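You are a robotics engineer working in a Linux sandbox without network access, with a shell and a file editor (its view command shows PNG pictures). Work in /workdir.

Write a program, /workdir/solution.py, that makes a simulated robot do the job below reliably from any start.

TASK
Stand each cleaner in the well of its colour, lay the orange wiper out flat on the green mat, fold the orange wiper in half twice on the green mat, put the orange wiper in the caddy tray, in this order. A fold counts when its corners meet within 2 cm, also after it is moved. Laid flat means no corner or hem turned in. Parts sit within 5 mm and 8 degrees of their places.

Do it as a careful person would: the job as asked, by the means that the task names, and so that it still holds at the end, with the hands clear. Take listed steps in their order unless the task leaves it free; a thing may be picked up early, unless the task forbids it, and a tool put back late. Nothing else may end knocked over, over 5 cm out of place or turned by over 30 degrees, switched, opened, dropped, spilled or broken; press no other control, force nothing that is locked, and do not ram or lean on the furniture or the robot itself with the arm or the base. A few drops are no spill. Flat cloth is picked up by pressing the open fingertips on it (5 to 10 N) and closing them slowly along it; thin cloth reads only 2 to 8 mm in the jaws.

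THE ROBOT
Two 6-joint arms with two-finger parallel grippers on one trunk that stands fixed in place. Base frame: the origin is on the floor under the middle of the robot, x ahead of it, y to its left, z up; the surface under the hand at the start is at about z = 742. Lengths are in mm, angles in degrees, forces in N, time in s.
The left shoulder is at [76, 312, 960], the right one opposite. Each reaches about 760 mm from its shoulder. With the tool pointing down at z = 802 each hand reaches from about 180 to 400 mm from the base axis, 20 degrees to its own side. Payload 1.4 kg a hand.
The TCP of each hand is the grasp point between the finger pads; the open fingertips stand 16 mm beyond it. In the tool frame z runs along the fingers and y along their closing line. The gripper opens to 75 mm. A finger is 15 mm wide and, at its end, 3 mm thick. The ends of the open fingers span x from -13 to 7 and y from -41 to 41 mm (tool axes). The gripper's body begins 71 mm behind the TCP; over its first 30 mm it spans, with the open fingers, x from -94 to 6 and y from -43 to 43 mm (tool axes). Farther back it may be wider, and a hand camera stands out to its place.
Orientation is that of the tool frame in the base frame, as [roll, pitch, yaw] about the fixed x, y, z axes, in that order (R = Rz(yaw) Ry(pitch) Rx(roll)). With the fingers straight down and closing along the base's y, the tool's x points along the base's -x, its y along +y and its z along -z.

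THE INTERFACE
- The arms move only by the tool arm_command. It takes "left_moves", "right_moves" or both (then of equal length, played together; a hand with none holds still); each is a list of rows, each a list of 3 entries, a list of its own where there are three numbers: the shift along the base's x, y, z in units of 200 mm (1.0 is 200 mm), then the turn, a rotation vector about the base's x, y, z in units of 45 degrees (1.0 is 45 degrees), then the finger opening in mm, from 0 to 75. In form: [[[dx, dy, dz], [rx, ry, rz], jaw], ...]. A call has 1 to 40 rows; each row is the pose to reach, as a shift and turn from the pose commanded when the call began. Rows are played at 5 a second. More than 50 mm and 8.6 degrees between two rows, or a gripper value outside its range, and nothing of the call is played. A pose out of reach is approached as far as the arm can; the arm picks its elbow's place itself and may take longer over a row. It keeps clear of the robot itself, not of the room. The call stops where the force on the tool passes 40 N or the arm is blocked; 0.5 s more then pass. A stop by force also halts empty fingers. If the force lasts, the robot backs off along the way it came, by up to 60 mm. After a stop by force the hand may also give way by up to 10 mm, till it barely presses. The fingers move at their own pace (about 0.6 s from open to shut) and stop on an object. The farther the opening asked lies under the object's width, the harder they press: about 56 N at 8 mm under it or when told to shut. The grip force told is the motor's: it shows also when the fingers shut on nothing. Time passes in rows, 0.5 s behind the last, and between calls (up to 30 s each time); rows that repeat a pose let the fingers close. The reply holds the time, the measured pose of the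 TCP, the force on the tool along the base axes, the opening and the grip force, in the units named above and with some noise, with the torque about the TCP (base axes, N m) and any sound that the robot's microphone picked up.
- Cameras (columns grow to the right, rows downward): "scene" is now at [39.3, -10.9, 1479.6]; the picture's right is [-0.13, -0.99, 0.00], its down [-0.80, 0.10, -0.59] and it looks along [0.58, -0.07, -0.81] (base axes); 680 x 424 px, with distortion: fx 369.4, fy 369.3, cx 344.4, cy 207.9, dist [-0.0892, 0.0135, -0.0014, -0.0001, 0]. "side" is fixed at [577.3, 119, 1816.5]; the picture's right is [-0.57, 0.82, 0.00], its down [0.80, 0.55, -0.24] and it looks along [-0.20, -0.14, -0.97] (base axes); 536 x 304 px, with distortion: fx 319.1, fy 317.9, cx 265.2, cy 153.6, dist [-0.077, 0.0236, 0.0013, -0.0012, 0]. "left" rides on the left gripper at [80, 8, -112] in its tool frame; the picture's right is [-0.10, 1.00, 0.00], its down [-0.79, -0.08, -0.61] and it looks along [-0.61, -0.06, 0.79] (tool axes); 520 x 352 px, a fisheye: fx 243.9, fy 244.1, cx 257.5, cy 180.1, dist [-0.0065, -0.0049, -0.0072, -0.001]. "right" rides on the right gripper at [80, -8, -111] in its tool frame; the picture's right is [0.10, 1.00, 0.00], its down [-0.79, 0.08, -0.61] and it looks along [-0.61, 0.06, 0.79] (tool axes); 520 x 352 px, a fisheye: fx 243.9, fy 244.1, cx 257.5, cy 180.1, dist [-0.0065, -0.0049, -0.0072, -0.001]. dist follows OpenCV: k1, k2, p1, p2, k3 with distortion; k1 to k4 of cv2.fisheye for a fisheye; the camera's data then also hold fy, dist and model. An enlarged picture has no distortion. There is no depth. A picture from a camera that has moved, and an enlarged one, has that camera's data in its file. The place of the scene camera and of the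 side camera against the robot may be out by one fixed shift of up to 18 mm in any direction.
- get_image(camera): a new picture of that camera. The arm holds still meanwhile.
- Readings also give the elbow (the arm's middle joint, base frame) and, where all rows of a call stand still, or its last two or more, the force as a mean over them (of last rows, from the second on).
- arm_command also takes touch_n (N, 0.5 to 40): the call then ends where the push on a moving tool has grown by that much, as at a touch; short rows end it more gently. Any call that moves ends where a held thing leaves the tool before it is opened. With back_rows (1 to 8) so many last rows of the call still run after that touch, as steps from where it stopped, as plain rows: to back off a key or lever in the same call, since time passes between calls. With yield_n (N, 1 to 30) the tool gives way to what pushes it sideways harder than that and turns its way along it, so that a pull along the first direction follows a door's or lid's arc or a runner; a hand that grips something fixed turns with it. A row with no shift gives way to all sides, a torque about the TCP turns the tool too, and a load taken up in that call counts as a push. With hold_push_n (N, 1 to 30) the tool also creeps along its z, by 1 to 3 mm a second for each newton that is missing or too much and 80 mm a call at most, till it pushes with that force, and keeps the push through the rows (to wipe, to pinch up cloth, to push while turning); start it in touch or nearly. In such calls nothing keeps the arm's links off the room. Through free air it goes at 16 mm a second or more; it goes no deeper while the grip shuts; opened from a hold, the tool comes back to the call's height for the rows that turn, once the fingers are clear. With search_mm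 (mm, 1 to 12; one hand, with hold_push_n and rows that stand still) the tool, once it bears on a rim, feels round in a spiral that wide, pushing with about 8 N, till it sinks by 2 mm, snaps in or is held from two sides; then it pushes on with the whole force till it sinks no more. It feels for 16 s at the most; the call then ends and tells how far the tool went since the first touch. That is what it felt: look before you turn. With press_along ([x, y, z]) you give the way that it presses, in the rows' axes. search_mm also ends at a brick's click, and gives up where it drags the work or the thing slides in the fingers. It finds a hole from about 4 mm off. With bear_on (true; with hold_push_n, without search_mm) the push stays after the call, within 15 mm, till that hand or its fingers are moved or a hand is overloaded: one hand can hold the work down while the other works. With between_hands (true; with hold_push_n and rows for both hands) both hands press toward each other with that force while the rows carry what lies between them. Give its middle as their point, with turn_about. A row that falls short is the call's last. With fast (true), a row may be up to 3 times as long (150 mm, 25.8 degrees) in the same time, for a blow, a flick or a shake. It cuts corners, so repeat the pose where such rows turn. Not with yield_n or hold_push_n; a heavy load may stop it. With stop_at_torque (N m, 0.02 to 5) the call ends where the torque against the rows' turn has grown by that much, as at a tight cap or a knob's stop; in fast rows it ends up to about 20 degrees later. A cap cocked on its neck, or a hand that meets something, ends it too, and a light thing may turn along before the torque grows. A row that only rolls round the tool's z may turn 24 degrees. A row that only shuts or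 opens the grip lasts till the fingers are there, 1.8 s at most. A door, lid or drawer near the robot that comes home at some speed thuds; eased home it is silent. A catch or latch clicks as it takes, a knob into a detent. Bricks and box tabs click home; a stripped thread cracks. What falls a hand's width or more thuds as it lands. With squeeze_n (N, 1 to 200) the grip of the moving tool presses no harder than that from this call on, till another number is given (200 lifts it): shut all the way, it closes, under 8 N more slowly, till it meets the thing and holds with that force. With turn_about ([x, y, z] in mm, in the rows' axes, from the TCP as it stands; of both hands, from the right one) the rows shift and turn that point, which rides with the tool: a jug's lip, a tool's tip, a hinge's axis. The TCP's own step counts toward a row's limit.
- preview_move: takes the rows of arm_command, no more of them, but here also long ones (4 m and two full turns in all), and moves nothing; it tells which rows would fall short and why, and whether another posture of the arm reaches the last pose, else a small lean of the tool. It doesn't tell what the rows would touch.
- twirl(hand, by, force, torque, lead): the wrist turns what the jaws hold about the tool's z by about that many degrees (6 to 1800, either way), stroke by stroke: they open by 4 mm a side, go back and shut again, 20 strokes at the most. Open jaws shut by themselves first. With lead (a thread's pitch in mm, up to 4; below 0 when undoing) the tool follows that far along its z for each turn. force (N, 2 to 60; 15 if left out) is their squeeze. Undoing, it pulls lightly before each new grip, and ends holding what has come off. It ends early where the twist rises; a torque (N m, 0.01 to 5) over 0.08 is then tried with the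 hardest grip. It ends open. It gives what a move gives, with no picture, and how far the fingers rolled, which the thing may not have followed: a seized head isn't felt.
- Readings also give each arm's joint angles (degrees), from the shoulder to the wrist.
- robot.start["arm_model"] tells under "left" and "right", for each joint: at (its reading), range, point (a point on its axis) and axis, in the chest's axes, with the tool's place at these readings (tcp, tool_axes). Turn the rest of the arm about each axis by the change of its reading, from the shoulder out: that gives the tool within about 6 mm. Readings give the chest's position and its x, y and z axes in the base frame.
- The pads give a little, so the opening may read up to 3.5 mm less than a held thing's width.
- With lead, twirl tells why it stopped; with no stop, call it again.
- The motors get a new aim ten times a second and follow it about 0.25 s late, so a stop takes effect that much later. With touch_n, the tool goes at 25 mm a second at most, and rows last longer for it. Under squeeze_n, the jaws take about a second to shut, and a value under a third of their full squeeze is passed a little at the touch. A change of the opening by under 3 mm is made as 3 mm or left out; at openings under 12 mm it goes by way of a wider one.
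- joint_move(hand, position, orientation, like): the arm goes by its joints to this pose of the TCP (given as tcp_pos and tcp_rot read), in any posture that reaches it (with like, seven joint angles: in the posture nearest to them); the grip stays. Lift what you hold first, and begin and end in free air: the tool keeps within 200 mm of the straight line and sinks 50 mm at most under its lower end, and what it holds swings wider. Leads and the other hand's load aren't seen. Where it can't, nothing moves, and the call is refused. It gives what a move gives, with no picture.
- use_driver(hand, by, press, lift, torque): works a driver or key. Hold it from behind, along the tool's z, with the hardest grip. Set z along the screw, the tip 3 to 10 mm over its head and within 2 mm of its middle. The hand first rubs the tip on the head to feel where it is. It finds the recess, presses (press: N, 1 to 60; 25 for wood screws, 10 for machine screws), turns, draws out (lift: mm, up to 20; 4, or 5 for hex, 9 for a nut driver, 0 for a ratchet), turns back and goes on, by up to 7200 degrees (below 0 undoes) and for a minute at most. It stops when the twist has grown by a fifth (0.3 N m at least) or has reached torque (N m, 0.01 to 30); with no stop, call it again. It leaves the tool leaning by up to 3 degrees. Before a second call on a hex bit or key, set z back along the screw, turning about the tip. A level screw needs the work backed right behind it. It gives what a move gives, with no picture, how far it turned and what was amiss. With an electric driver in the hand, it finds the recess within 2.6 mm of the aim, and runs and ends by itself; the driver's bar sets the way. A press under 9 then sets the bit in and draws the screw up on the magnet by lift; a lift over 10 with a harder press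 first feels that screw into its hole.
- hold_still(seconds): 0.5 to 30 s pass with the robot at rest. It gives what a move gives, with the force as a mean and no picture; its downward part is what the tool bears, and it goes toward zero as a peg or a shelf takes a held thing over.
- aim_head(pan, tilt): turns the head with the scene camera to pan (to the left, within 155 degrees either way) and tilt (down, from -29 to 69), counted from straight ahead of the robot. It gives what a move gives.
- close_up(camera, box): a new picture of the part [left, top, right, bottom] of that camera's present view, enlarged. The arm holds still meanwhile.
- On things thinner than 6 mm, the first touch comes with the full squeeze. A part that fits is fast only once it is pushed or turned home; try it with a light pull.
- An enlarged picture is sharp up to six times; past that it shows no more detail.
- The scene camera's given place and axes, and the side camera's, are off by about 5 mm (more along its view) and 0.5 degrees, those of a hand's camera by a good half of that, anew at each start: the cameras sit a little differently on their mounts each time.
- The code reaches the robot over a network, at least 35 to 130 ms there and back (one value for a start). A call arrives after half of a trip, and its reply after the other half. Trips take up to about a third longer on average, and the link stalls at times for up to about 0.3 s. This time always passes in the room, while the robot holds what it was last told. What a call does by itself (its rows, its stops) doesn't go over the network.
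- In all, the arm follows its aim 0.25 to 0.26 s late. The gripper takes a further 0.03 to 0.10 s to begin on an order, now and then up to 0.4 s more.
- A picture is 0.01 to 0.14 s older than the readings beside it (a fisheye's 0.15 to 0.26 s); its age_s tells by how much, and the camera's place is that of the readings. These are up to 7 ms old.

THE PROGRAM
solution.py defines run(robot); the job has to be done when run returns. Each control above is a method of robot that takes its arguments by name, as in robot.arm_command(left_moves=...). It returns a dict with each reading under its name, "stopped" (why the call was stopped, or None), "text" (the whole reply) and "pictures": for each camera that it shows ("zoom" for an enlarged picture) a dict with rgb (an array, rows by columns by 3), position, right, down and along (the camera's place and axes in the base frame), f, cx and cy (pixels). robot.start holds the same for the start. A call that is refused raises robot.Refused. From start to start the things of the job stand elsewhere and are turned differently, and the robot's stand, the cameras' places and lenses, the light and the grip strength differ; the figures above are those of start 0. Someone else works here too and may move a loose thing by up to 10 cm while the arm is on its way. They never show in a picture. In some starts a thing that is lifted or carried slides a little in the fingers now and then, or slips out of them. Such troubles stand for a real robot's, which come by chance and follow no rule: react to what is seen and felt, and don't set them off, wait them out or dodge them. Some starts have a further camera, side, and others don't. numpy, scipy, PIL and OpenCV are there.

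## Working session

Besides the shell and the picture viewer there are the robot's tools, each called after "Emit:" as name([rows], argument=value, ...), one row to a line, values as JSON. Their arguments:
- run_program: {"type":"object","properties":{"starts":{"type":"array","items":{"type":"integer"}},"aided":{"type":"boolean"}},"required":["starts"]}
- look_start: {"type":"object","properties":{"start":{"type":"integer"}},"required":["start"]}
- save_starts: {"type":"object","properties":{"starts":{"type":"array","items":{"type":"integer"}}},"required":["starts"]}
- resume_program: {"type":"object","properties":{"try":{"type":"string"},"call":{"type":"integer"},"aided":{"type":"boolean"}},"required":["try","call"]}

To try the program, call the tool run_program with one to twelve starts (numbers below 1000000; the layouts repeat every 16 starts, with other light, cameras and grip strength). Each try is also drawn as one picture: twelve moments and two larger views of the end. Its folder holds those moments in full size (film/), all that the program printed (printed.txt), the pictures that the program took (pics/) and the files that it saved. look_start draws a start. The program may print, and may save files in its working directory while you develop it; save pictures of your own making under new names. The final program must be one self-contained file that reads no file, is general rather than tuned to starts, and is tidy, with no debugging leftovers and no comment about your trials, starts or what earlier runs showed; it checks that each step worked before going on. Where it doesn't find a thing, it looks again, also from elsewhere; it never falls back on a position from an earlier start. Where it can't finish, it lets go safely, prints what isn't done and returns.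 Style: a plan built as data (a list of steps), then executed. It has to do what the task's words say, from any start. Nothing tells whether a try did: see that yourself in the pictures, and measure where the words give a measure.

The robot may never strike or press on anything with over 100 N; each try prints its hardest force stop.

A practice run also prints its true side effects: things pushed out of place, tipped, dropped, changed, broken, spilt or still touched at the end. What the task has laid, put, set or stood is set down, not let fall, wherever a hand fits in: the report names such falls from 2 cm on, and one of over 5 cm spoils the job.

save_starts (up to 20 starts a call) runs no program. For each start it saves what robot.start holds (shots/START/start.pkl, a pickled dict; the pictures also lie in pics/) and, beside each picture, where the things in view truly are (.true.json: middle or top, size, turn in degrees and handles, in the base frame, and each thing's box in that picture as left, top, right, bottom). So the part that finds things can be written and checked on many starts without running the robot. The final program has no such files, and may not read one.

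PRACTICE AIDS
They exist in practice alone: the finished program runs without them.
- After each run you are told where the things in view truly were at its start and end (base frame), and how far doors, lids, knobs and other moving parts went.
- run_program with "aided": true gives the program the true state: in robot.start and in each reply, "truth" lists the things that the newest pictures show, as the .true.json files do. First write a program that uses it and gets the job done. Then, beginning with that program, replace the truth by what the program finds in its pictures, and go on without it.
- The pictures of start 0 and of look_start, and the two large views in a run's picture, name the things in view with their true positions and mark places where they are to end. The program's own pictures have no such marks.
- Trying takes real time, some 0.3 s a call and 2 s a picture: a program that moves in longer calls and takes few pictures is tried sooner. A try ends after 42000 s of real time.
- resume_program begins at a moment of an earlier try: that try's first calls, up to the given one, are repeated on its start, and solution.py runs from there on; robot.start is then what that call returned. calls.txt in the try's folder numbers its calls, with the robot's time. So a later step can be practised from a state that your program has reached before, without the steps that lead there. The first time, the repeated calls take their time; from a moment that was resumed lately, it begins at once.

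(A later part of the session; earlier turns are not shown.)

```bash
cd /workdir && cat src/50_cleaners.py; cat dev/devtools.py dev/setup.py dev/expF.py dev/expW.py dev/last.sh
```

```text
# ------------------------------------------------------------- the cleaners

# hole is the radius of the cleaner's well, and seat its place along the row of wells.
Cleaner = namedtuple("Cleaner", "name colour radius height cap_radius cap_height hole seat")
CLEANERS = (Cleaner("contact cleaner can", "red", 22.0, 125.0, 20.9, 30.0, 23.0, 66.5),
            Cleaner("alcohol bottle", "blue", 18.2, 100.0, 11.4, 21.0, 20.0, 12.5),
            Cleaner("swab tube", "green", 15.0, 90.0, 13.5, 21.5, 16.0, -34.5),
            Cleaner("grease pen", "yellow", 10.0, 110.0, 9.0, 21.0, 11.0, -74.5))
RIM_Z, FLOOR_Z = 778.0, 744.0
RING = 3.5  # the width of the coloured ring round each well

# How to move a cleaner: the poses that grip it where it is and in its well, each with the way that leads out.
Transfer = namedtuple("Transfer", "cleaner hand pick pick_exit place place_exit")
Ways = namedtuple("Ways", "poses exits cost gaps")


class Rod(namedtuple("Rod", "top axis")):
    """A cleaner's pose: the middle of its top, and the way from there to its foot."""

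    def at(self, depth):
        return self.top + np.multiply.outer(depth, self.axis)

    def placed(self, pose):
        return Rod(pose.pos + pose.rot @ self.top, pose.rot @ self.axis)


def barrel(rod, radius, depths, count=48):
    """Circles round a rod at these depths below its top."""
    first, second = np.linalg.svd(rod.axis[None])[2][1:]
    circle = radius * toward(np.arange(count) * 360 / count) @ [first, second]
    return (rod.at(depths)[:, None] + circle).reshape(-1, 3)


def hull(pixels):
    return pixels[cv2.convexHull(np.float32(pixels), returnPoints=False)[:, 0]]


def beyond(polygon, pixels):
    """How far each pixel lies outside a convex polygon."""
    normals = -leftward(unit(np.roll(polygon, -1, axis=0) - polygon))
    return (pixels @ normals.T - (polygon * normals).sum(axis=1)).max(axis=1)


def sight_caps(picture, cleaner, guess, spread, hinges=()):
    """The poses that explain a patch of a cleaner's colour as its cap, each after how well it does, best first.

    The top may lie off the guess by spread along the three axes, and the rod may have turned about the hinges."""
    def moved(x):
        return Rod(guess.top + x[:3] * spread, turn(x[3:] @ np.reshape(hinges, (-1, 3))) @ guess.axis)

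    def shape(x):
        return hull(picture.pixels(barrel(moved(x), cleaner.cap_radius, (0, cleaner.cap_height))))

    brush = cv2.getStructuringElement(cv2.MORPH_ELLIPSE, (1 + 2 * int(np.ptp(shape(np.zeros(3 + len(hinges))), axis=0).min() / 9),) * 2)
    labels, _ = ndimage.label(cv2.morphologyEx(np.uint8(mask_of(picture, cleaner.colour)), cv2.MORPH_OPEN, brush))
    found = [(0.0, guess)]
    for label in 1 + np.flatnonzero(np.bincount(labels.ravel())[1:] > 20):
        patch = np.argwhere(labels == label)[:, ::-1]
        across = np.linalg.svd(picture.rays(patch.mean(axis=0))[None])[2][1:]
        middle = guess.at(cleaner.cap_height / 2)
        x = vec(np.linalg.pinv(across * spread) @ across @ (picture.pos - middle), np.zeros(len(hinges)))
        if length(x) > 3 or not 0.35 < len(patch) / max(cv2.contourArea(np.float32(shape(x))), 1) < 2.2:
            continue
        border = outline(labels == label)
        x = robust_fit(lambda x: beyond(shape(x), border) + 0.9, x, (6, 1), lambda x: x, 5 / len(border) ** 0.5)
        shared = np.sum(beyond(shape(x), patch) < 0)
        found.append((shared / (cv2.contourArea(np.float32(shape(x))) + len(patch) - shared), moved(x)))
    return sorted(found, key=lambda item: -item[0])


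class Row(namedtuple("Row", "middle yaw")):
    """The caddy's row of wells; yaw is the heading from the tray to the wells."""

    def at(self, ahead, left):
        axis = toward(self.yaw)
        return self.middle + at_height(np.multiply.outer(ahead, axis) + np.multiply.outer(left, leftward(axis)), 0)

    def well(self, cleaner):
        return self.at(0, cleaner.seat)


def sight_wells(picture, guess, reach, cleaners, hidden):
    """The row of wells within reach of the guess, by the rings for these cleaners, or None.

    hidden are cleaners with their poses, in front of the rings."""
    masks = {cleaner: np.uint8(mask_of(picture, cleaner.colour)) for cleaner in cleaners}
    for cleaner, rod in hidden:
        cover = hull(picture.pixels(barrel(rod, cleaner.radius + 1, (0, cleaner.height))))
        cv2.fillConvexPoly(masks[cleaner], np.int32(cover), 0)
    steps = np.arange(-reach - 100, reach + 100.1, 1.5)
    ground = guess.middle + at_height(np.stack(np.meshgrid(steps, steps), axis=-1), 0)
    pixels = picture.pixels(ground)
    around = np.hypot(*np.meshgrid(*[np.arange(-33, 33.1, 1.5)] * 2))
    scores = {}
    for cleaner, mask in masks.items():
        ring, beside = (abs(around - cleaner.hole - RING / 2 - off) < 1.6 for off in (0, 5))
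        scores[cleaner] = cv2.filter2D(sample(mask, pixels) * picture.inside(pixels), -1,
                                       ring / ring.sum() - beside / beside.sum())
    yaws = guess.yaw + (np.arange(-30, 30.1, 1.5) if len(cleaners) > 1 else vec(0))
    votes = np.array([sum(np.roll(score, -np.int32(np.round(cleaner.seat * leftward(toward(yaw)) / 1.5))[::-1], (0, 1))
                          for cleaner, score in scores.items()) for yaw in yaws])
    k, *cell = np.unravel_index(np.argmax(votes), votes.shape)
    if votes.max() < 0.15 + 0.1 * len(cleaners):
        return None
    row = Row(ground[tuple(cell)], yaws[k])
    rays = {cleaner: picture.rays(np.argwhere(mask)[:, ::-1]) for cleaner, mask in masks.items() if mask.any()}

    def misses(x):
        moved = Row(row.middle + x[:3], row.yaw + x[3])
        return [length(strike(picture.pos, part, moved.middle[2]) - moved.well(cleaner)[:2]) - cleaner.hole - RING / 2
                for cleaner, part in rays.items()]

    x, whole = np.zeros(4), rays
    for band in (4.5, 3.2):
        rays = whole
        rays = {cleaner: part[abs(miss) < band] for (cleaner, part), miss in zip(whole.items(), misses(x))}
        x = robust_fit(lambda x: vec(*misses(x)), x, (6,), lambda x: x / 8, 8 / sum(map(len, rays.values())) ** 0.5)
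    return Row(row.middle + x[:3], row.yaw + x[3])


def sight_foot(picture, cleaner, well, rod, spread, resting):
    """The middle of a well and the shift of a held cleaner, from how its foot covers the dark hole; or None.

    The cleaner may lie off its guess by the rows of spread; a resting one stands on the rim."""
    def cover(shift, growth):
        sole = barrel(rod, cleaner.radius + growth - 1, (cleaner.height,))
        side = barrel(rod, cleaner.radius + growth, cleaner.height - vec(2, 45))
        return hull(picture.pixels(np.vstack([sole, side]) + shift))

    def border(mask):
        pixels = np.argwhere(mask & ~ndimage.binary_erosion(mask, border_value=1))[::2, ::-1]
        return pixels[length(strike(picture.pos, picture.rays(pixels), well[2]) - well[:2]) < cleaner.hole + 7]

    dark = cv2.GaussianBlur(np.float32(picture.rgb), (0, 0), 0.8).max(axis=-1) < 18
    inner = border(ndimage.binary_opening(dark, iterations=2))
    outer = border(ndimage.binary_closing(dark | mask_of(picture, cleaner.colour), iterations=2))
    outer = outer[beyond(cover(3 * rod.axis, 2), outer) > 0]
    if min(len(inner), len(outer)) < 50:
        return None
    rays, grain = (picture.rays(inner), picture.rays(outer)), length(well - picture.pos) / picture.lens[0, 0]

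    def misses(x):
        hole, ring = (length(strike(picture.pos, part, well[2] + x[2]) - well[:2] - x[:2]) - cleaner.hole for part in rays)
        return vec(np.maximum(hole, -grain * beyond(cover(x[3:6] @ spread, x[6]), inner)), ring - RING) + grain / 2

    def prior(x):
        height = (rod.at(cleaner.height) + x[3:6] @ spread - well - x[:3])[2]
        return vec(x[:3] / 3, x[3:6], x[6] / 0.35, resting * height / 0.2)

    fits = [robust_fit(misses, vec(np.zeros(5), slide, 0), (1.2, 0.4, 0.15), prior, 40 / len(inner) ** 0.5)
            for slide in (0, -1.2, 1.2)]
    x = min(fits, key=lambda x: np.minimum(abs(misses(x)), 0.5).sum())
    LOG('     fit', x[:3], x[3:6] * length(spread), x[6], 100 * np.mean(abs(misses(x)) < 0.35))
    SHOT(picture, 'foot', lines=[barrel(Rod(well + x[:3], UP), cleaner.hole, (0,)), barrel(rod, cleaner.radius + x[6], (cleaner.height - 2,)) + x[3:6] @ spread], extra=dict(colour=cleaner.colour, well=well, rod=rod, spread=spread, resting=resting))
    return (well + x[:3], x[3:6] @ spread) if np.mean(abs(misses(x)) < 0.35) > 0.45 else None


class Caddy:
    """Finding the cleaners and standing them in their wells."""

    LEANS = np.arange(-20, 70, 6.0)
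    DEPTHS = vec(12, 5)  # of the grip, below the cap
    AZIMUTHS = np.arange(-130, 131, 10.0)
    SLANTS = vec(0.8, 0.2)  # of the way in and out: 1 is along the fingers, 0 straight up

    # From the middle of the row of wells: how far ahead and to the left, half the size, and the top.
    PARTS = {"wells": (0, -2, (32, 100), RIM_Z), "front rim": (-229, -2, (3, 100), 768),
             "left rim": (-131, 96, (100, 3), 768), "right rim": (-131, -100, (100, 3), 768)}

    def __init__(self, bench):
        self.bench, self.rig = bench, bench.rig
        self.row, self.rods, self.seated = None, {}, set()

    def seat(self, cleaner):
        return Rod(at_height(self.row.well(cleaner), FLOOR_Z + cleaner.height), -UP)

    @staticmethod
    def post(cleaner, rod):
        return Post(rod.top[:2], cleaner.radius, rod.top[2])

    def locate(self, cleaner, picture):
        """Where a cleaner stands by a picture of the scene, with a closer look if that is news; or None."""
        def lies_at(rod, other):
            return length(strike(picture.pos, rod.top - picture.pos, other.top[2]) - other.top[:2]) < 5

        anywhere = Rod(vec(self.bench.on_mat(200, 250), TABLE_Z + cleaner.height), -UP)
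        rods = [rod for match, rod in sight_caps(picture, cleaner, anywhere, vec(130, 170, 0.2)) if match > 0.5]
        if cleaner in self.rods and any(lies_at(rod, self.rods[cleaner]) for rod in rods):
            return self.rods[cleaner]
        for rod in rods[:4]:
            closer = self.rig.look_at("scene", barrel(rod, 45, (-70, 40)))
            match, rod = sight_caps(closer, cleaner, rod, vec(35, 35, 0.2))[0]
            LOG('  closer', cleaner.colour, 100 * match)
            if match > 0.79:
                return self.seat(cleaner) if lies_at(rod, self.seat(cleaner)) else rod
        return None

    def survey(self):
        """Look for the caddy and the cleaners with the scene camera."""
        bench = self.bench
        area = at_height(bench.on_mat(vec(-60, -60, 450, 450), vec(-120, 560, -120, 560)), 800.0)
        picture = self.rig.look_at("scene", area)
        row = sight_wells(picture, self.row or Row(vec(bench.on_mat(60, 320), RIM_Z), bench.mat_yaw), 120,
                          CLEANERS, [(cleaner, self.seat(cleaner)) for cleaner in self.seated])
        if row is None and len(self.seated) < 2:
            raise Trouble("the caddy is not to be seen")
        row = row or self.row
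        self.row = Row(vec(strike(picture.pos, row.middle - picture.pos, RIM_Z), RIM_Z), row.yaw)
        bench.tray = self.row.at(-131, -2)[:2], row.yaw
        for name, (ahead, left, half, top) in self.PARTS.items():
            bench.things[name] = Block(self.row.at(ahead, left)[:2], row.yaw, half, TABLE_Z, top)
        for cleaner in CLEANERS:
            rod = self.locate(cleaner, picture)
            LOG('survey', cleaner.colour, rod and rod.top, ERR(bench, cleaner, rod))
            if rod is None:
                self.rods.pop(cleaner, None)
                self.seated.discard(cleaner)
                continue
            (self.seated.add if rod.top[2] > TABLE_Z + cleaner.height + 2 else self.seated.discard)(cleaner)
            self.rods[cleaner] = rod
            bench.things[cleaner.name] = self.post(cleaner, rod)
        SHOT(picture, 'survey', marks=[self.row.well(c) for c in CLEANERS] + [r.top for r in self.rods.values()])

    def ways_in(self, hand, cleaner, rod, opening, rise, others):
        """All ways to grip an upright cleaner: poses, exits, a cost, and the gaps to the fixed and the other things."""
        lean, depth, azimuth, slant = np.meshgrid(self.LEANS, self.DEPTHS + cleaner.cap_height, self.AZIMUTHS,
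                                                  self.SLANTS, indexing="ij")
        poses = Pose(rod.top - depth[..., None] * UP, tool(azimuth.ravel(), lean.ravel()).reshape(*lean.shape, 3, 3))
        back = slant * np.tan(np.radians(np.clip(lean, 0, 48)))
        exits = (depth + 40)[..., None] * at_height(-back[..., None] * toward(azimuth), 1.0)
        arm = self.rig.arms[hand]
        room = np.min([arm.room(shifted(poses, shift)) for shift in (0, exits, rise * UP)], axis=0)
        reached = room > 3
        cost = np.where(reached, 2 * np.maximum(12 - room, 0) + 0.2 * abs(lean) + 2 * np.maximum(-lean, 0)
                        + 3 * (depth.max() > depth) + 0.04 * abs(wrap(azimuth - arm.bearing(rod.top))) + 1 - slant, np.inf)
        ways = Pose(poses.pos[reached] + np.multiply.outer((0, 0.45, 1), exits[reached]), poses.rot[reached])
        groups = {"fixed": [TABLE, *self.bench.obstacles([other.name for other in CLEANERS])], **others}
        gaps = {name: np.full(cost.shape, np.inf) for name in groups}
        for name, group in groups.items():
            if reached.any():
                gaps[name][reached] = clearance(ways, gripper_points(opening), group).min(axis=0)
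        return Ways(poses, exits, cost, gaps)

    def blindness(self, hand, cleaner, poses, post):
        """A cost for how far a post hides a cleaner's well from the camera of the hand that brings the cleaner."""
        well = self.row.well(cleaner)
        eyes = placed(poses, self.rig.mounts[hand].pos[None]) + (RIM_Z - FLOOR_Z) * UP
        gap = post.distance(well + (eyes - well) * np.linspace(0.05, 0.8, 16)[:, None]).min(axis=-1)
        return 300 * np.clip(0.9 - gap / cleaner.radius, 0, 1) ** 2

    def choose(self):
        """The transfer with which the safest order of all that are still to be made begins."""
        waiting = [cleaner for cleaner in self.rods if cleaner not in self.seated]
        options, blind = {}, {}
        for cleaner, hand in itertools.product(waiting, HANDS):
            others = {(other, seated): [self.post(other, self.seat(other) if seated else self.rods[other])]
                      for other in self.rods for seated in (False, True) if other != cleaner}
            options[cleaner, hand] = (
                self.ways_in(hand, cleaner, self.rods[cleaner], 2 * cleaner.radius + 18, 20, others),
                self.ways_in(hand, cleaner, self.seat(cleaner), 2 * cleaner.radius + 8, 50, others))
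            blind[cleaner, hand] = {key: self.blindness(hand, cleaner, options[cleaner, hand][1].poses, post)
                                    for key, (post,) in others.items()}

        @functools.cache
        def best(cleaner, seated):
< truncated lines 268-360 >
...seen = sight_foot(picture, cleaner, well, held.placed(pose), spread @ pose.rot.T, resting)
            if seen: LOG('   foot', placed(pose, (held.at(cleaner.height) + seen[1] @ pose.rot)[None])[0] - seen[0], 'resting' if resting else '')
            else: LOG('   foot unseen')
            return (seen[0], held.at(cleaner.height) + seen[1] @ pose.rot) if seen else (well, foot)

        def depth():
            return well[2] - placed(rig.pose(hand), foot[None])[0, 2]

        for attempt in range(6):
            for height in (11, 7.5, 4.5, 2.5):
                rig.nudge(hand, Pose(well + height * UP - rot @ foot, rot))
                if height > 3:
                    well, foot = watch(resting=False)
            LOG('   FOOT', placed(rig.pose(hand), foot[None])[0] - well)
            self.lower(hand, (3, 4, 5, 5))
            if depth() > 7:
                break
            well, foot = watch(resting=True)
            held, spread = Rod(foot - cleaner.height * held.axis, held.axis), 0.8 * unit(spread)
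            if abs(rig.width(hand) - 2 * cleaner.radius) > 5:
                raise Trouble(f"the {cleaner.name} has slipped in the fingers")
        else:
            raise Trouble(f"the {cleaner.name} does not go into its well")
        if depth() < RIM_Z - FLOOR_Z - 6:
            self.lower(hand, (8, 8))
        LOG('   END', placed(rig.pose(hand), foot[None])[0] - well, 'attempts', attempt + 1)
        self.release(transfer, transfer.place_exit)
        self.bench.things[cleaner.name] = self.post(cleaner, self.seat(cleaner))
        self.seated.add(cleaner)

    def put_back(self, transfer, held):
        self.carry(transfer, held, shifted(transfer.pick, 12 * UP))
        self.lower(transfer.hand, (3, 3, 3, 3))
        self.release(transfer, transfer.pick_exit)

    def move(self, transfer):
        """Make one transfer; a cleaner that cannot be brought into its well is stood where it was."""
        held = self.pick(transfer)
        try:
            self.insert(transfer, held)
        except Trouble:
            if self.rig.jaw[transfer.hand] == 0 and self.rig.width(transfer.hand) > 10:
                self.put_back(transfer, held)
            raise

    def fill(self):
        """Stand in its well each cleaner that stands elsewhere."""
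        for _ in CLEANERS:
            self.survey()
            if self.seated == set(self.rods):
                return
            transfer = self.choose()
            self.move(transfer)
            self.bench.park(transfer.hand)

    def is_full(self):
        self.survey()
        return len(self.seated) == len(CLEANERS)


# ================================================================ DEV ONLY
import pickle as _pickle, time as _time, os as _os
from PIL import Image as _Image
np.set_printoptions(precision=1, suppress=True, linewidth=200)
_DEV = dict(n=0, rig=None, t0=_time.time(), pics=0)
def LOG(*a):
    rig = _DEV['rig']
    with open('dev.log', 'a') as f:
        print(f"[{_DEV['n']} t{rig.state['t']:.0f}]" if rig else '', *[round(float(x), 1) if isinstance(x, (float, np.floating)) else x for x in a], file=f)
def TRUTH(name):
    return _DEV.setdefault('truth', {}).get(name)
def CLOTH(tag=''):
    t = TRUTH('orange wiper')
    if t: LOG(tag, 'CLOTH', np.array(t['own_corners']).astype(int).tolist(), 'top', t['top_z'], 'open', str(t['lies_open']))
    return t
def HAND(h, tag=''):
    rig = _DEV['rig']; s = rig.state
    LOG(tag, h, 'tip', rig.tip(h), 'az', heading(-leftward(rig.pose(h).rot[:2, 1])), 'lean', np.degrees(np.arcsin(-rig.pose(h).rot[2, 0])), 'F', s[h + '_ft_force'], 'w', s[h + '_width'], s[h + '_gripper_force'])
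def SHOT(pic, tag, marks=(), lines=(), extra=None):
    _os.makedirs('my', exist_ok=True); _DEV['pics'] += 1
    name = f"my/{_DEV['pics']:03d}_{tag}"
    im = np.ascontiguousarray(pic.rgb.copy())
    for l in lines:
        cv2.polylines(im, [np.int32(pic.pixels(l).round())], False, (0, 255, 255), 1)
    for m in marks:
        cv2.drawMarker(im, tuple(int(v) for v in pic.pixels(np.asarray(m, float)).round()), (0, 0, 255), cv2.MARKER_CROSS, 9, 1)
    _Image.fromarray(im).save(name + '.jpg', quality=88)
    rig = _DEV['rig']
    _pickle.dump(dict(pic={k: v for k, v in pic.__dict__.items() if k != 'rgb'}, png=cv2.imencode('.png', pic.rgb)[1], truth=dict(_DEV.get('truth', {})), n=_DEV['n'],
                      poses={h: tuple(rig.pose(h)) for h in HANDS}, widths={h: rig.width(h) for h in HANDS}, extra=_plain(extra)), open(name + '.pkl', 'wb'))
def TAG(t): _DEV['tag'] = t
def TC(bench): return np.array(TRUTH('orange wiper')['own_corners']) + vec(bench.mat - TRUTH('green mat')['top'][:2], 0)
def DIST(tag, bench):
    t = TRUTH('orange wiper')
    if not t: return
    c = TC(bench); LOG(tag, 'C', c.round().astype(int).tolist(), 'd', [int(length(c[i] - c[j])) for i, j in ((0, 1), (1, 2), (2, 3), (3, 0), (0, 2), (1, 3))], 'top', t['top_z'], 'open', str(t['lies_open']))
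def SEEN(w, picture, shape):
    tag = _DEV.pop('tag', 'look')
    SHOT(picture, tag, marks=TC(w.bench) if TRUTH('orange wiper') else [], extra=dict(border=shape.points, mat=w.bench.mat, yaw=w.bench.mat_yaw))
    DIST(f'== {tag} {shape.share:.3f}', w.bench)
def PEEK(w, tag, hand): SHOT(w.rig.look(hand), tag); DIST(tag, w.bench); HAND(hand)
def ARCH(w, tag, a, u):
    SHOT(w.rig.look('right'), tag, extra=dict(a=a, u=u)); HAND('right', tag)
    if TRUTH('orange wiper'): LOG('   rel', ((TC(w.bench) - w.rig.tip('right')) @ np.array([vec(u, 0), vec(leftward(u), 0), UP]).T).round().astype(int).tolist(), 'top', _DEV['top'])
def FLAPS(w, a, u):
    if TRUTH('orange wiper'): _DEV['top'] = (TC(w.bench)[:, :2] - a) @ leftward(u) > 0; LOG('flaps', (TC(w.bench)[:, :2] - a) @ leftward(u))
def EDGE(): return 3 + 3 * (START % 2)
def LIMIT(w):
    if w.rig.state['t'] > _DEV.get('limit', 1e9): raise RuntimeError('time limit')
def _plain(x):
    if isinstance(x, dict): return {k: _plain(v) for k, v in x.items()}
    if isinstance(x, (list, tuple)): return [_plain(v) for v in x]
    if isinstance(x, Picture): return _plain(x.__dict__)
    return x
def KEEP(name, data): _pickle.dump(_plain(data), open(name + '.pkl', 'wb'))
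START = int(_os.getcwd().split('start')[-1].split('_')[0]) if 'start' in _os.getcwd() else 0
_call = Rig.call
def _devcall(self, control, **k):
    _DEV['rig'] = self
    for t in self.state.get('truth', []): _DEV.setdefault('truth', {})[t['name']] = t
    r = _call(self, control, **k); _DEV['n'] += 1
    for t in r.get('truth', []): _DEV.setdefault('truth', {})[t['name']] = t
    if r.get('stopped'): LOG('  stop:', r['stopped'][:150])
    known = ('t:', 'left_', 'right_', 'left joints allow', 'right joints allow', 'chest', 'head pan', 'taken', 'stopped', 'stops so far')
    odd = [l for l in r['text'].split('\n') if l and not l.startswith(known) and 'it has an f' not in l]
    if odd: LOG('  text:', ' | '.join(odd)[:300])
    return r
Rig.call = _devcall
def MARK(spots):
    import glob
    f = sorted(glob.glob('my/*.pkl'))[-1]; d = _pickle.load(open(f, 'rb')); d['extra']['spots'] = [np.array(s) for s in spots]; _pickle.dump(d, open(f, 'wb'))
def ERR(bench, cleaner, rod):
    t = TRUTH(cleaner.name); m = TRUTH('green mat')
    if not (t and m and rod): return ''
    return f"err {rod.top + rod.axis * cleaner.height / 2 - t['centre'] - vec(bench.mat - m['top'][:2], 0)} tilt {t['tilt']}"
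def DEPTH(): return 44
def JAWS(w, tag):
    DIST(tag, w.bench); LOG('   tips', [w.rig.tip(h) for h in HANDS], [w.rig.width(h) for h in HANDS])
    if _DEV.get('jaws'): SHOT(w.rig.look_at('right', w.rig.tip('right') + 80 * np.vstack([np.eye(3), -np.eye(3)])), 'j' + tag)
def ALONG(shape=None):
    if shape: _DEV['along'] = 48 if START % 2 and shape.share > .8 else 32
    return _DEV['along']
_play = Rig.play
def _devplay(self, tracks, jaws=None, **options):
    bench = _DEV.get('bench')
    if bench:
        for h, track in tracks.items():
            c = min((self.arms[h].clearance(q, gripper_points(self.jaw[h]), [t]), k, tip_of(q).round().tolist()) for q in map(self.arms[h].true, track[::-2]) for k, t in bench.things.items() if 'shoulder' not in k)
            if c[0] < 14: LOG('  near', h, *c)
    return _play(self, tracks, jaws, **options)
Rig.play = _devplay
def CORNERS(w, place, u):
    if TRUTH('orange wiper'): return ((TC(w.bench) - at_height(place, MAT_Z)) @ np.array([vec(u, 0), vec(leftward(u), 0), UP]).T).round().astype(int).tolist()
def JAWS(w, tag):
    if _DEV.get('jaws'): SHOT(w.rig.look('right'), 'j' + tag); DIST(tag, w.bench); LOG('   tips', [w.rig.tip(h) for h in HANDS], [w.rig.width(h) for h in HANDS])
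def SPLAY(): return 8 * (START % 2)
def CURTAIN(w, tag):
    if w.shares[-1] < .5: return
    t = np.array([w.rig.tip(h) for h in HANDS]); m = t.mean(0)
    SHOT(w.rig.look_at('scene', [m + [dx, dy, 0] for dx in (-60, 60) for dy in (-170, 170)] + [at_height(m + [-90 if tag == 'near' else -300, 0, 0], 742)]), 'c' + tag); DIST(tag, w.bench)
    LOG('   dirs', [np.degrees(np.arcsin(w.rig.pose(h).rot[:2, 2])).round() for h in HANDS], [round(azimuth_of(w.rig.pose(h))) for h in HANDS], t.round().tolist())
def BEGIN(step):
    n = step.action.__name__
    if _DEV['rig'] and _DEV['rig'].state['t'] > _DEV.get('limit', 1e9) and n == 'spread': raise Trouble('time limit')
    if n == 'fold_once': LOG('FLAT')
    _DEV['after'] = dict(fold_once='half', fold_again='quarter').get(n)
def SEEN(w, picture, shape):
    tag = _DEV.pop('tag', 'look')
    if _DEV.get('after'): TAG(_DEV.pop('after'))
    SHOT(picture, tag, marks=TC(w.bench) if TRUTH('orange wiper') else [], extra=dict(border=shape.points, mat=w.bench.mat, yaw=w.bench.mat_yaw, held=list(w.last_held)))
    DIST(f'== {tag} {shape.share:.3f}', w.bench)
    if tag in ('half', 'quarter'):
        q = shape.quad(0)
        for k in ((0, 3) if tag == 'half' else (3,)): SHOT(w.rig.look_at('scene', at_height(q[k] + 45 * toward(np.arange(4) * 90), 745)), tag + f'_zoom{k}', extra=dict(q=q, mat=w.bench.mat))
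CFG = dict(depth=22, opening=36, roll=6)
def VIEW(w, tag, place=None): SHOT(w.rig.look_at('scene', at_height((vec(350, w.bench.mat[1]) if place is None else place + [-20, -50]) + (200 if place is None else 150) * toward(np.arange(4) * 90), 760)), tag, marks=TC(w.bench)); DIST(tag, w.bench)
CFG = dict(depth=68, roll=5, last=46, mouth=45, off=62, opening=36)
def ZOOM(w, tag, hand, place): SHOT(w.rig.look_at(hand, [at_height(place + 55 * toward(a), z) for a in range(0, 360, 90) for z in (742, 765)]), tag, extra=dict(place=place, mat=w.bench.mat)); DIST(tag, w.bench)
CFG.update(mouth=26, side=16, lifts=2)
CFG.update(side=5, roll=8, push=24, more=14, lift=14)
CFG.update(side=9, roll=10, push=24, gap=5, opening=24, off=16)
CFG.update(side=7, roll=5.5, push=16, gap=5, opening=42, off=16)
CFG.update(side=7, roll=8.5, push=17, gap=5, opening=31, off=14)
CFG.update(side=7, roll=7.5, push=19, gap=5, opening=31, off=14, rub=8, rows=[[(10, 5, 30), (12, 8, 30), (13, 9, 24)], [(13, 9, 17), (13, 10, 11), (13, 10, 6), (13, 10, 0), (13, 10, 0)]])
CFG.update(side=2, back=22, twist=55, roll=10, push=24, gap=5, opening=24, off=14, rub=4, rows=[[(6, 5, 30), (7, 10, 30), (9, 11, 24)], [(10, 11, 17), (10, 12, 11), (10, 12, 6), (10, 12, 0), (10, 12, 0)]])
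CFG.update(side=6, back=19, rub=5, rows=[[(6, 5, 30), (7, 10, 30), (9, 11, 24), (10, 11, 18), (10, 12, 13), (10, 12, 8), (10, 12, 0), (10, 12, 0)]])
CFG.update(under=11, troll=15, crows=[[(12, 3, 30), (13, 4, 24), (13, 5, 18), (13, 6, 13), (13, 7, 0), (13, 7, 0)]])
CFG.update(twist=45, side=7, back=19, rub=5, rows=[[(5, 5, 30), (6, 10, 30), (7, 11, 24), (8, 11, 18), (8, 12, 13), (8, 12, 0), (8, 12, 0), (8, 12, 0)]])
CFG.update(long=4)
CFG.update(limit=750)

def furnish(bench):
    for name, (ahead, left, half, top) in bench.NEIGHBOURS.items(): bench.things[name] = Block(bench.on_mat(ahead, left), 0, half, TABLE_Z, top)
    for c in CLEANERS: bench.things['seat ' + c.name] = Post(bench.on_mat(64, 327 + c.seat), c.radius, 744 + c.height)
    bench.things.pop('caddy', None); bench.tray = bench.on_mat(-66, 325), 0
    for name, (ahead, left, half, top) in Caddy.PARTS.items(): bench.things[name] = Block(bench.on_mat(64 + ahead, 327 + left), 0, half, TABLE_Z, top)

def setup(robot):
    rig = Rig(robot); bench = Bench(rig); w = Wiper(bench)
    if 'green mat' not in _DEV.get('truth', {}):
        for t in robot.start.get('truth', []): _DEV.setdefault('truth', {})[t['name']] = t
    bench.park(*HANDS); bench.find_mat(); LOG('mat', bench.mat, bench.mat_yaw, rig.scene_error.pos, TRUTH('green mat')['top'])
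    d = bench.mat - TRUTH('green mat')['top'][:2]
    furnish(bench)
    for n in ('contact cleaner can', 'alcohol bottle', 'swab tube', 'grease pen'):
        t = TRUTH(n)
        if t: bench.things[n] = Post(vec(t['centre'][:2]) + d, t['size'][0] / 2, t['foot_top_z'][1])
    for h in HANDS: bench.true_arm(h)
    save(rig, bench)
    return rig, bench, w

def save(rig, bench):
    _pickle.dump(dict(errors={h: rig.arms[h].errors for h in HANDS}, scene=tuple(rig.scene_error), mat=bench.mat, yaw=bench.mat_yaw, things={k: (type(v).__name__, tuple(v)) for k, v in bench.things.items()}, truth=_DEV['truth']), open('state.pkl', 'wb'))

def restore(robot, folder):
    for cam in ('scene', 'left', 'right'):
        r = robot.get_image(camera=cam); robot.start.setdefault('pictures', {})[cam] = r['pictures'][cam]
        robot.start.update({k: v for k, v in r.items() if k != 'pictures'})
    rig = Rig(robot); bench = Bench(rig); w = Wiper(bench); s = _pickle.load(open(folder + '/state.pkl', 'rb'))
    for h in HANDS: rig.arms[h].errors = s['errors'][h]
    rig.scene_error = Pose(*s['scene']); bench.mat, bench.mat_yaw = s['mat'], s['yaw']; _DEV['truth'] = s['truth']; _DEV['rig'] = rig
    bench.things = {k: globals()[n](*v) for k, (n, v) in s['things'].items()}; furnish(bench)
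    return rig, bench, w

def run(robot):
    try: run2(robot)
    except Trouble as e:
        LOG('TROUBLE', e)
        for h in HANDS: HAND(h, 'end')
    except Exception:
        import traceback; LOG('CRASH', traceback.format_exc()); print('CRASH')

_BEGIN = BEGIN
def BEGIN(step):
    n = step.action.__name__
    if n == 'spread' and 'limit' not in _DEV:
        bench = step.action.__self__.bench; _DEV['limit'] = bench.rig.state['t'] + CFG['limit']; _DEV['bench'] = bench; save(bench.rig, bench); LOG('SEATED')
    _BEGIN(step)

def run2(robot):
    for t in robot.start.get('truth', []): _DEV.setdefault('truth', {})[t['name']] = t
    _DEV.setdefault('truth', {})
    LOG('LEFT', [s.name for s in execute(plan(Rig(robot)))])

def run2(robot):
    rig, bench, _ = restore(robot, f'/workdir/runs/081_start{START}'); w = Folder(bench)
    w.fold_once(); TAG('half'); w.is_half()
    w.fold_again(); TAG('quarter'); w.is_quarter()
    w.stow(); w.is_stowed()
#!/bin/bash
cd /workdir; R=$(ls -d runs/* | tail -1); echo $R; cut -c1-190 $R/dev.log | grep -v "flaps\|== look"; rm -f v/m.png; python mont.py v/m.png ${1:-4} ${2:-0.6} $(ls $R/my/*.jpg | grep -v "${3:-look}")
```

```bash
cd /workdir && sed -n 262,362p src/50_cleaners.py
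```

```text
                self.ways_in(hand, cleaner, self.seat(cleaner), 2 * cleaner.radius + 8, 50, others))
            blind[cleaner, hand] = {key: self.blindness(hand, cleaner, options[cleaner, hand][1].poses, post)
                                    for key, (post,) in others.items()}

        @functools.cache
        def best(cleaner, seated):
            found = []
            for hand in HANDS:
                costs, around = [], [(other, other in seated) for other in self.rods if other != cleaner]
                for _, _, cost, gaps in options[cleaner, hand]:
                    gap = np.min([gaps[key] for key in ["fixed", *around]], axis=0)
                    costs.append(cost + 0.25 * np.maximum(18 - gap, 0) ** 2 + 1000 * (gap < 2))
                costs[1] += sum(blind[cleaner, hand][key] for key in around)
                total = sum(cost.min(axis=(2, 3)) for cost in costs)
                grip = np.unravel_index(np.argmin(total), total.shape)
                ends = []
                for (poses, exits, _, gaps), cost in zip(options[cleaner, hand], costs):
                    k = grip + np.unravel_index(np.argmin(cost[grip]), cost.shape[2:])
                    ends += [Pose(poses.pos[k], poses.rot[k]), exits[k]]
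                found.append((total[grip], Transfer(cleaner, hand, *ends)))
            return min(found, key=lambda item: item[0])

        orders = [[best(cleaner, frozenset(self.seated.union(order[:k]))) for k, cleaner in enumerate(order)]
                  for order in itertools.permutations(waiting)]
        order = min(orders, key=lambda order: sum(min(cost, 3000 - 100 * k) for k, (cost, _) in enumerate(order)))
        LOG('order', *[f"{t.cleaner.colour} {t.hand[0]} c{c:.0f} lean{np.degrees(np.arcsin(-t.pick.rot[2, 0])):.0f} az{heading(-leftward(t.pick.rot[:2, 1])):.0f}/{heading(-leftward(t.place.rot[:2, 1])):.0f} |" for c, t in order])
        if order[0][0] >= 1000:
            raise Trouble(f"no hand has room to move the {order[0][1].cleaner.name}")
        return order[0][1]

    def pick(self, transfer):
        """Take a cleaner off the table; tell its pose in the tool frame."""
        rig, cleaner, hand = self.rig, transfer.cleaner, transfer.hand
        self.bench.travel({hand: shifted(transfer.pick, transfer.pick_exit)}, {hand: 2 * cleaner.radius + 18})
        rig.wait(0.5)
        picture = rig.look(hand)
        SHOT(picture, 'before', marks=[r.top for r in self.rods.values()])
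        for other, known in self.rods.items():
            sightings = [(match, length(unit(rod.top - picture.pos) - unit(known.top - picture.pos)) > 0.07)
                         for match, rod in sight_caps(picture, other, known, vec(40, 40, 3)) if match]
            if sightings and sightings[0][0] > 0.87 and all(elsewhere for _, elsewhere in sightings):
                raise Trouble(f"the {other.name} has been moved")
        known = self.rods[cleaner]
        picture = rig.look_at(hand, barrel(known, cleaner.cap_radius + 15, (-12, cleaner.cap_height + 12)))
        match, rod = sight_caps(picture, cleaner, known, vec(5, 5, 4))[0]
        shift = rod.top - known.top
        LOG('  before', shift, 100 * match)
        if match < 0.6:
            raise Trouble(f"the {cleaner.name} is not where it was")
        grip = shifted(transfer.pick, shift)
        rig.move({hand: shifted(grip, 0.5 * transfer.pick_exit)}, step=20)
        rig.move({hand: grip}, step=14)
        rig.settle({hand: grip})
        HAND(hand, f'  at grip {tip_of(grip)}')
        rig.stand({hand: np.linspace(rig.width(hand), 2 * cleaner.radius - 10, 6).tolist() + [0, 0]})
        HAND(hand, '  gripped')
        if abs(rig.width(hand) - 2 * cleaner.radius + 1.2) > 3:
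            raise Trouble(f"the fingers did not shut on the {cleaner.name}")
        pose = rig.pose(hand)
        return Rod((rod.top - pose.pos) @ pose.rot * [1, 0, 1], unit(rod.axis @ pose.rot * [1, 0, 1]))

    def carry(self, transfer, held, goal):
        cleaner, hand = transfer.cleaner, transfer.hand
        load = barrel(held, cleaner.radius, np.linspace(0, cleaner.height, 8), 8)
        self.rig.move({hand: shifted(self.rig.pose(hand), 12 * UP)}, step=10)
        self.rig.move({hand: self.bench.route(hand, goal, [load], [cleaner.name])}, step=30)

    def lower(self, hand, forces):
        """Let the hand sink, with these forces in turn, till it bears on something."""
        for force in forces:
            height = self.rig.tip(hand)[2]
            self.rig.stand({hand: [0] * (3 + force)}, hold_push_n=force, press_along=[0, 0, -1])
            LOG('   lower', height - self.rig.tip(hand)[2], self.rig.state[hand + '_ft_force'])
            if height - self.rig.tip(hand)[2] < 0.8 * force + 1:
                return

    def release(self, transfer, way_out):
        self.rig.stand({transfer.hand: [2 * transfer.cleaner.radius + 8] * 2})
        self.rig.move({transfer.hand: shifted(self.rig.pose(transfer.hand), way_out)}, step=20)

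    def insert(self, transfer, held):
        """Bring a held cleaner's foot over its well, watching it, and lower it to the bottom."""
        rig, cleaner, hand = self.rig, transfer.cleaner, transfer.hand
        self.carry(transfer, held, shifted(transfer.place, (RIM_Z - FLOOR_Z + 18) * UP))
        rig.wait(0.5)
        picture = rig.look_at(hand, barrel(Rod(self.row.well(cleaner), UP), cleaner.hole + 22, (0,)))
        row = sight_wells(picture, self.row, 18, [cleaner], [(cleaner, held.placed(rig.pose(hand)))])
        SHOT(picture, 'rings', lines=[barrel(Rod(row.well(cleaner), UP), cleaner.hole, (0,))] if row else [])
        if row is None:
            raise Trouble(f"the well of the {cleaner.name} is not where it was")
        LOG('  rings', row.middle - self.row.middle, ERR(self.bench, cleaner, held.placed(rig.pose(hand))))
        rot = turn(np.degrees(np.cross(transfer.place.rot @ held.axis, -UP))) @ transfer.place.rot
        spread = np.array([2 * np.cross([0, 1, 0], held.axis), [0, 1, 0], 4 * held.axis])
        well, foot = row.well(cleaner), held.at(cleaner.height)

        def watch(resting):
            pose = rig.pose(hand)
            picture = rig.look_at(hand, barrel(Rod(well, UP), cleaner.hole + 8, (0, 10)))
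            seen = sight_foot(picture, cleaner, well, held.placed(pose), spread @ pose.rot.T, resting)
            if seen: LOG('   foot', placed(pose, (held.at(cleaner.height) + seen[1] @ pose.rot)[None])[0] - seen[0], 'resting' if resting else '')
            else: LOG('   foot unseen')
```

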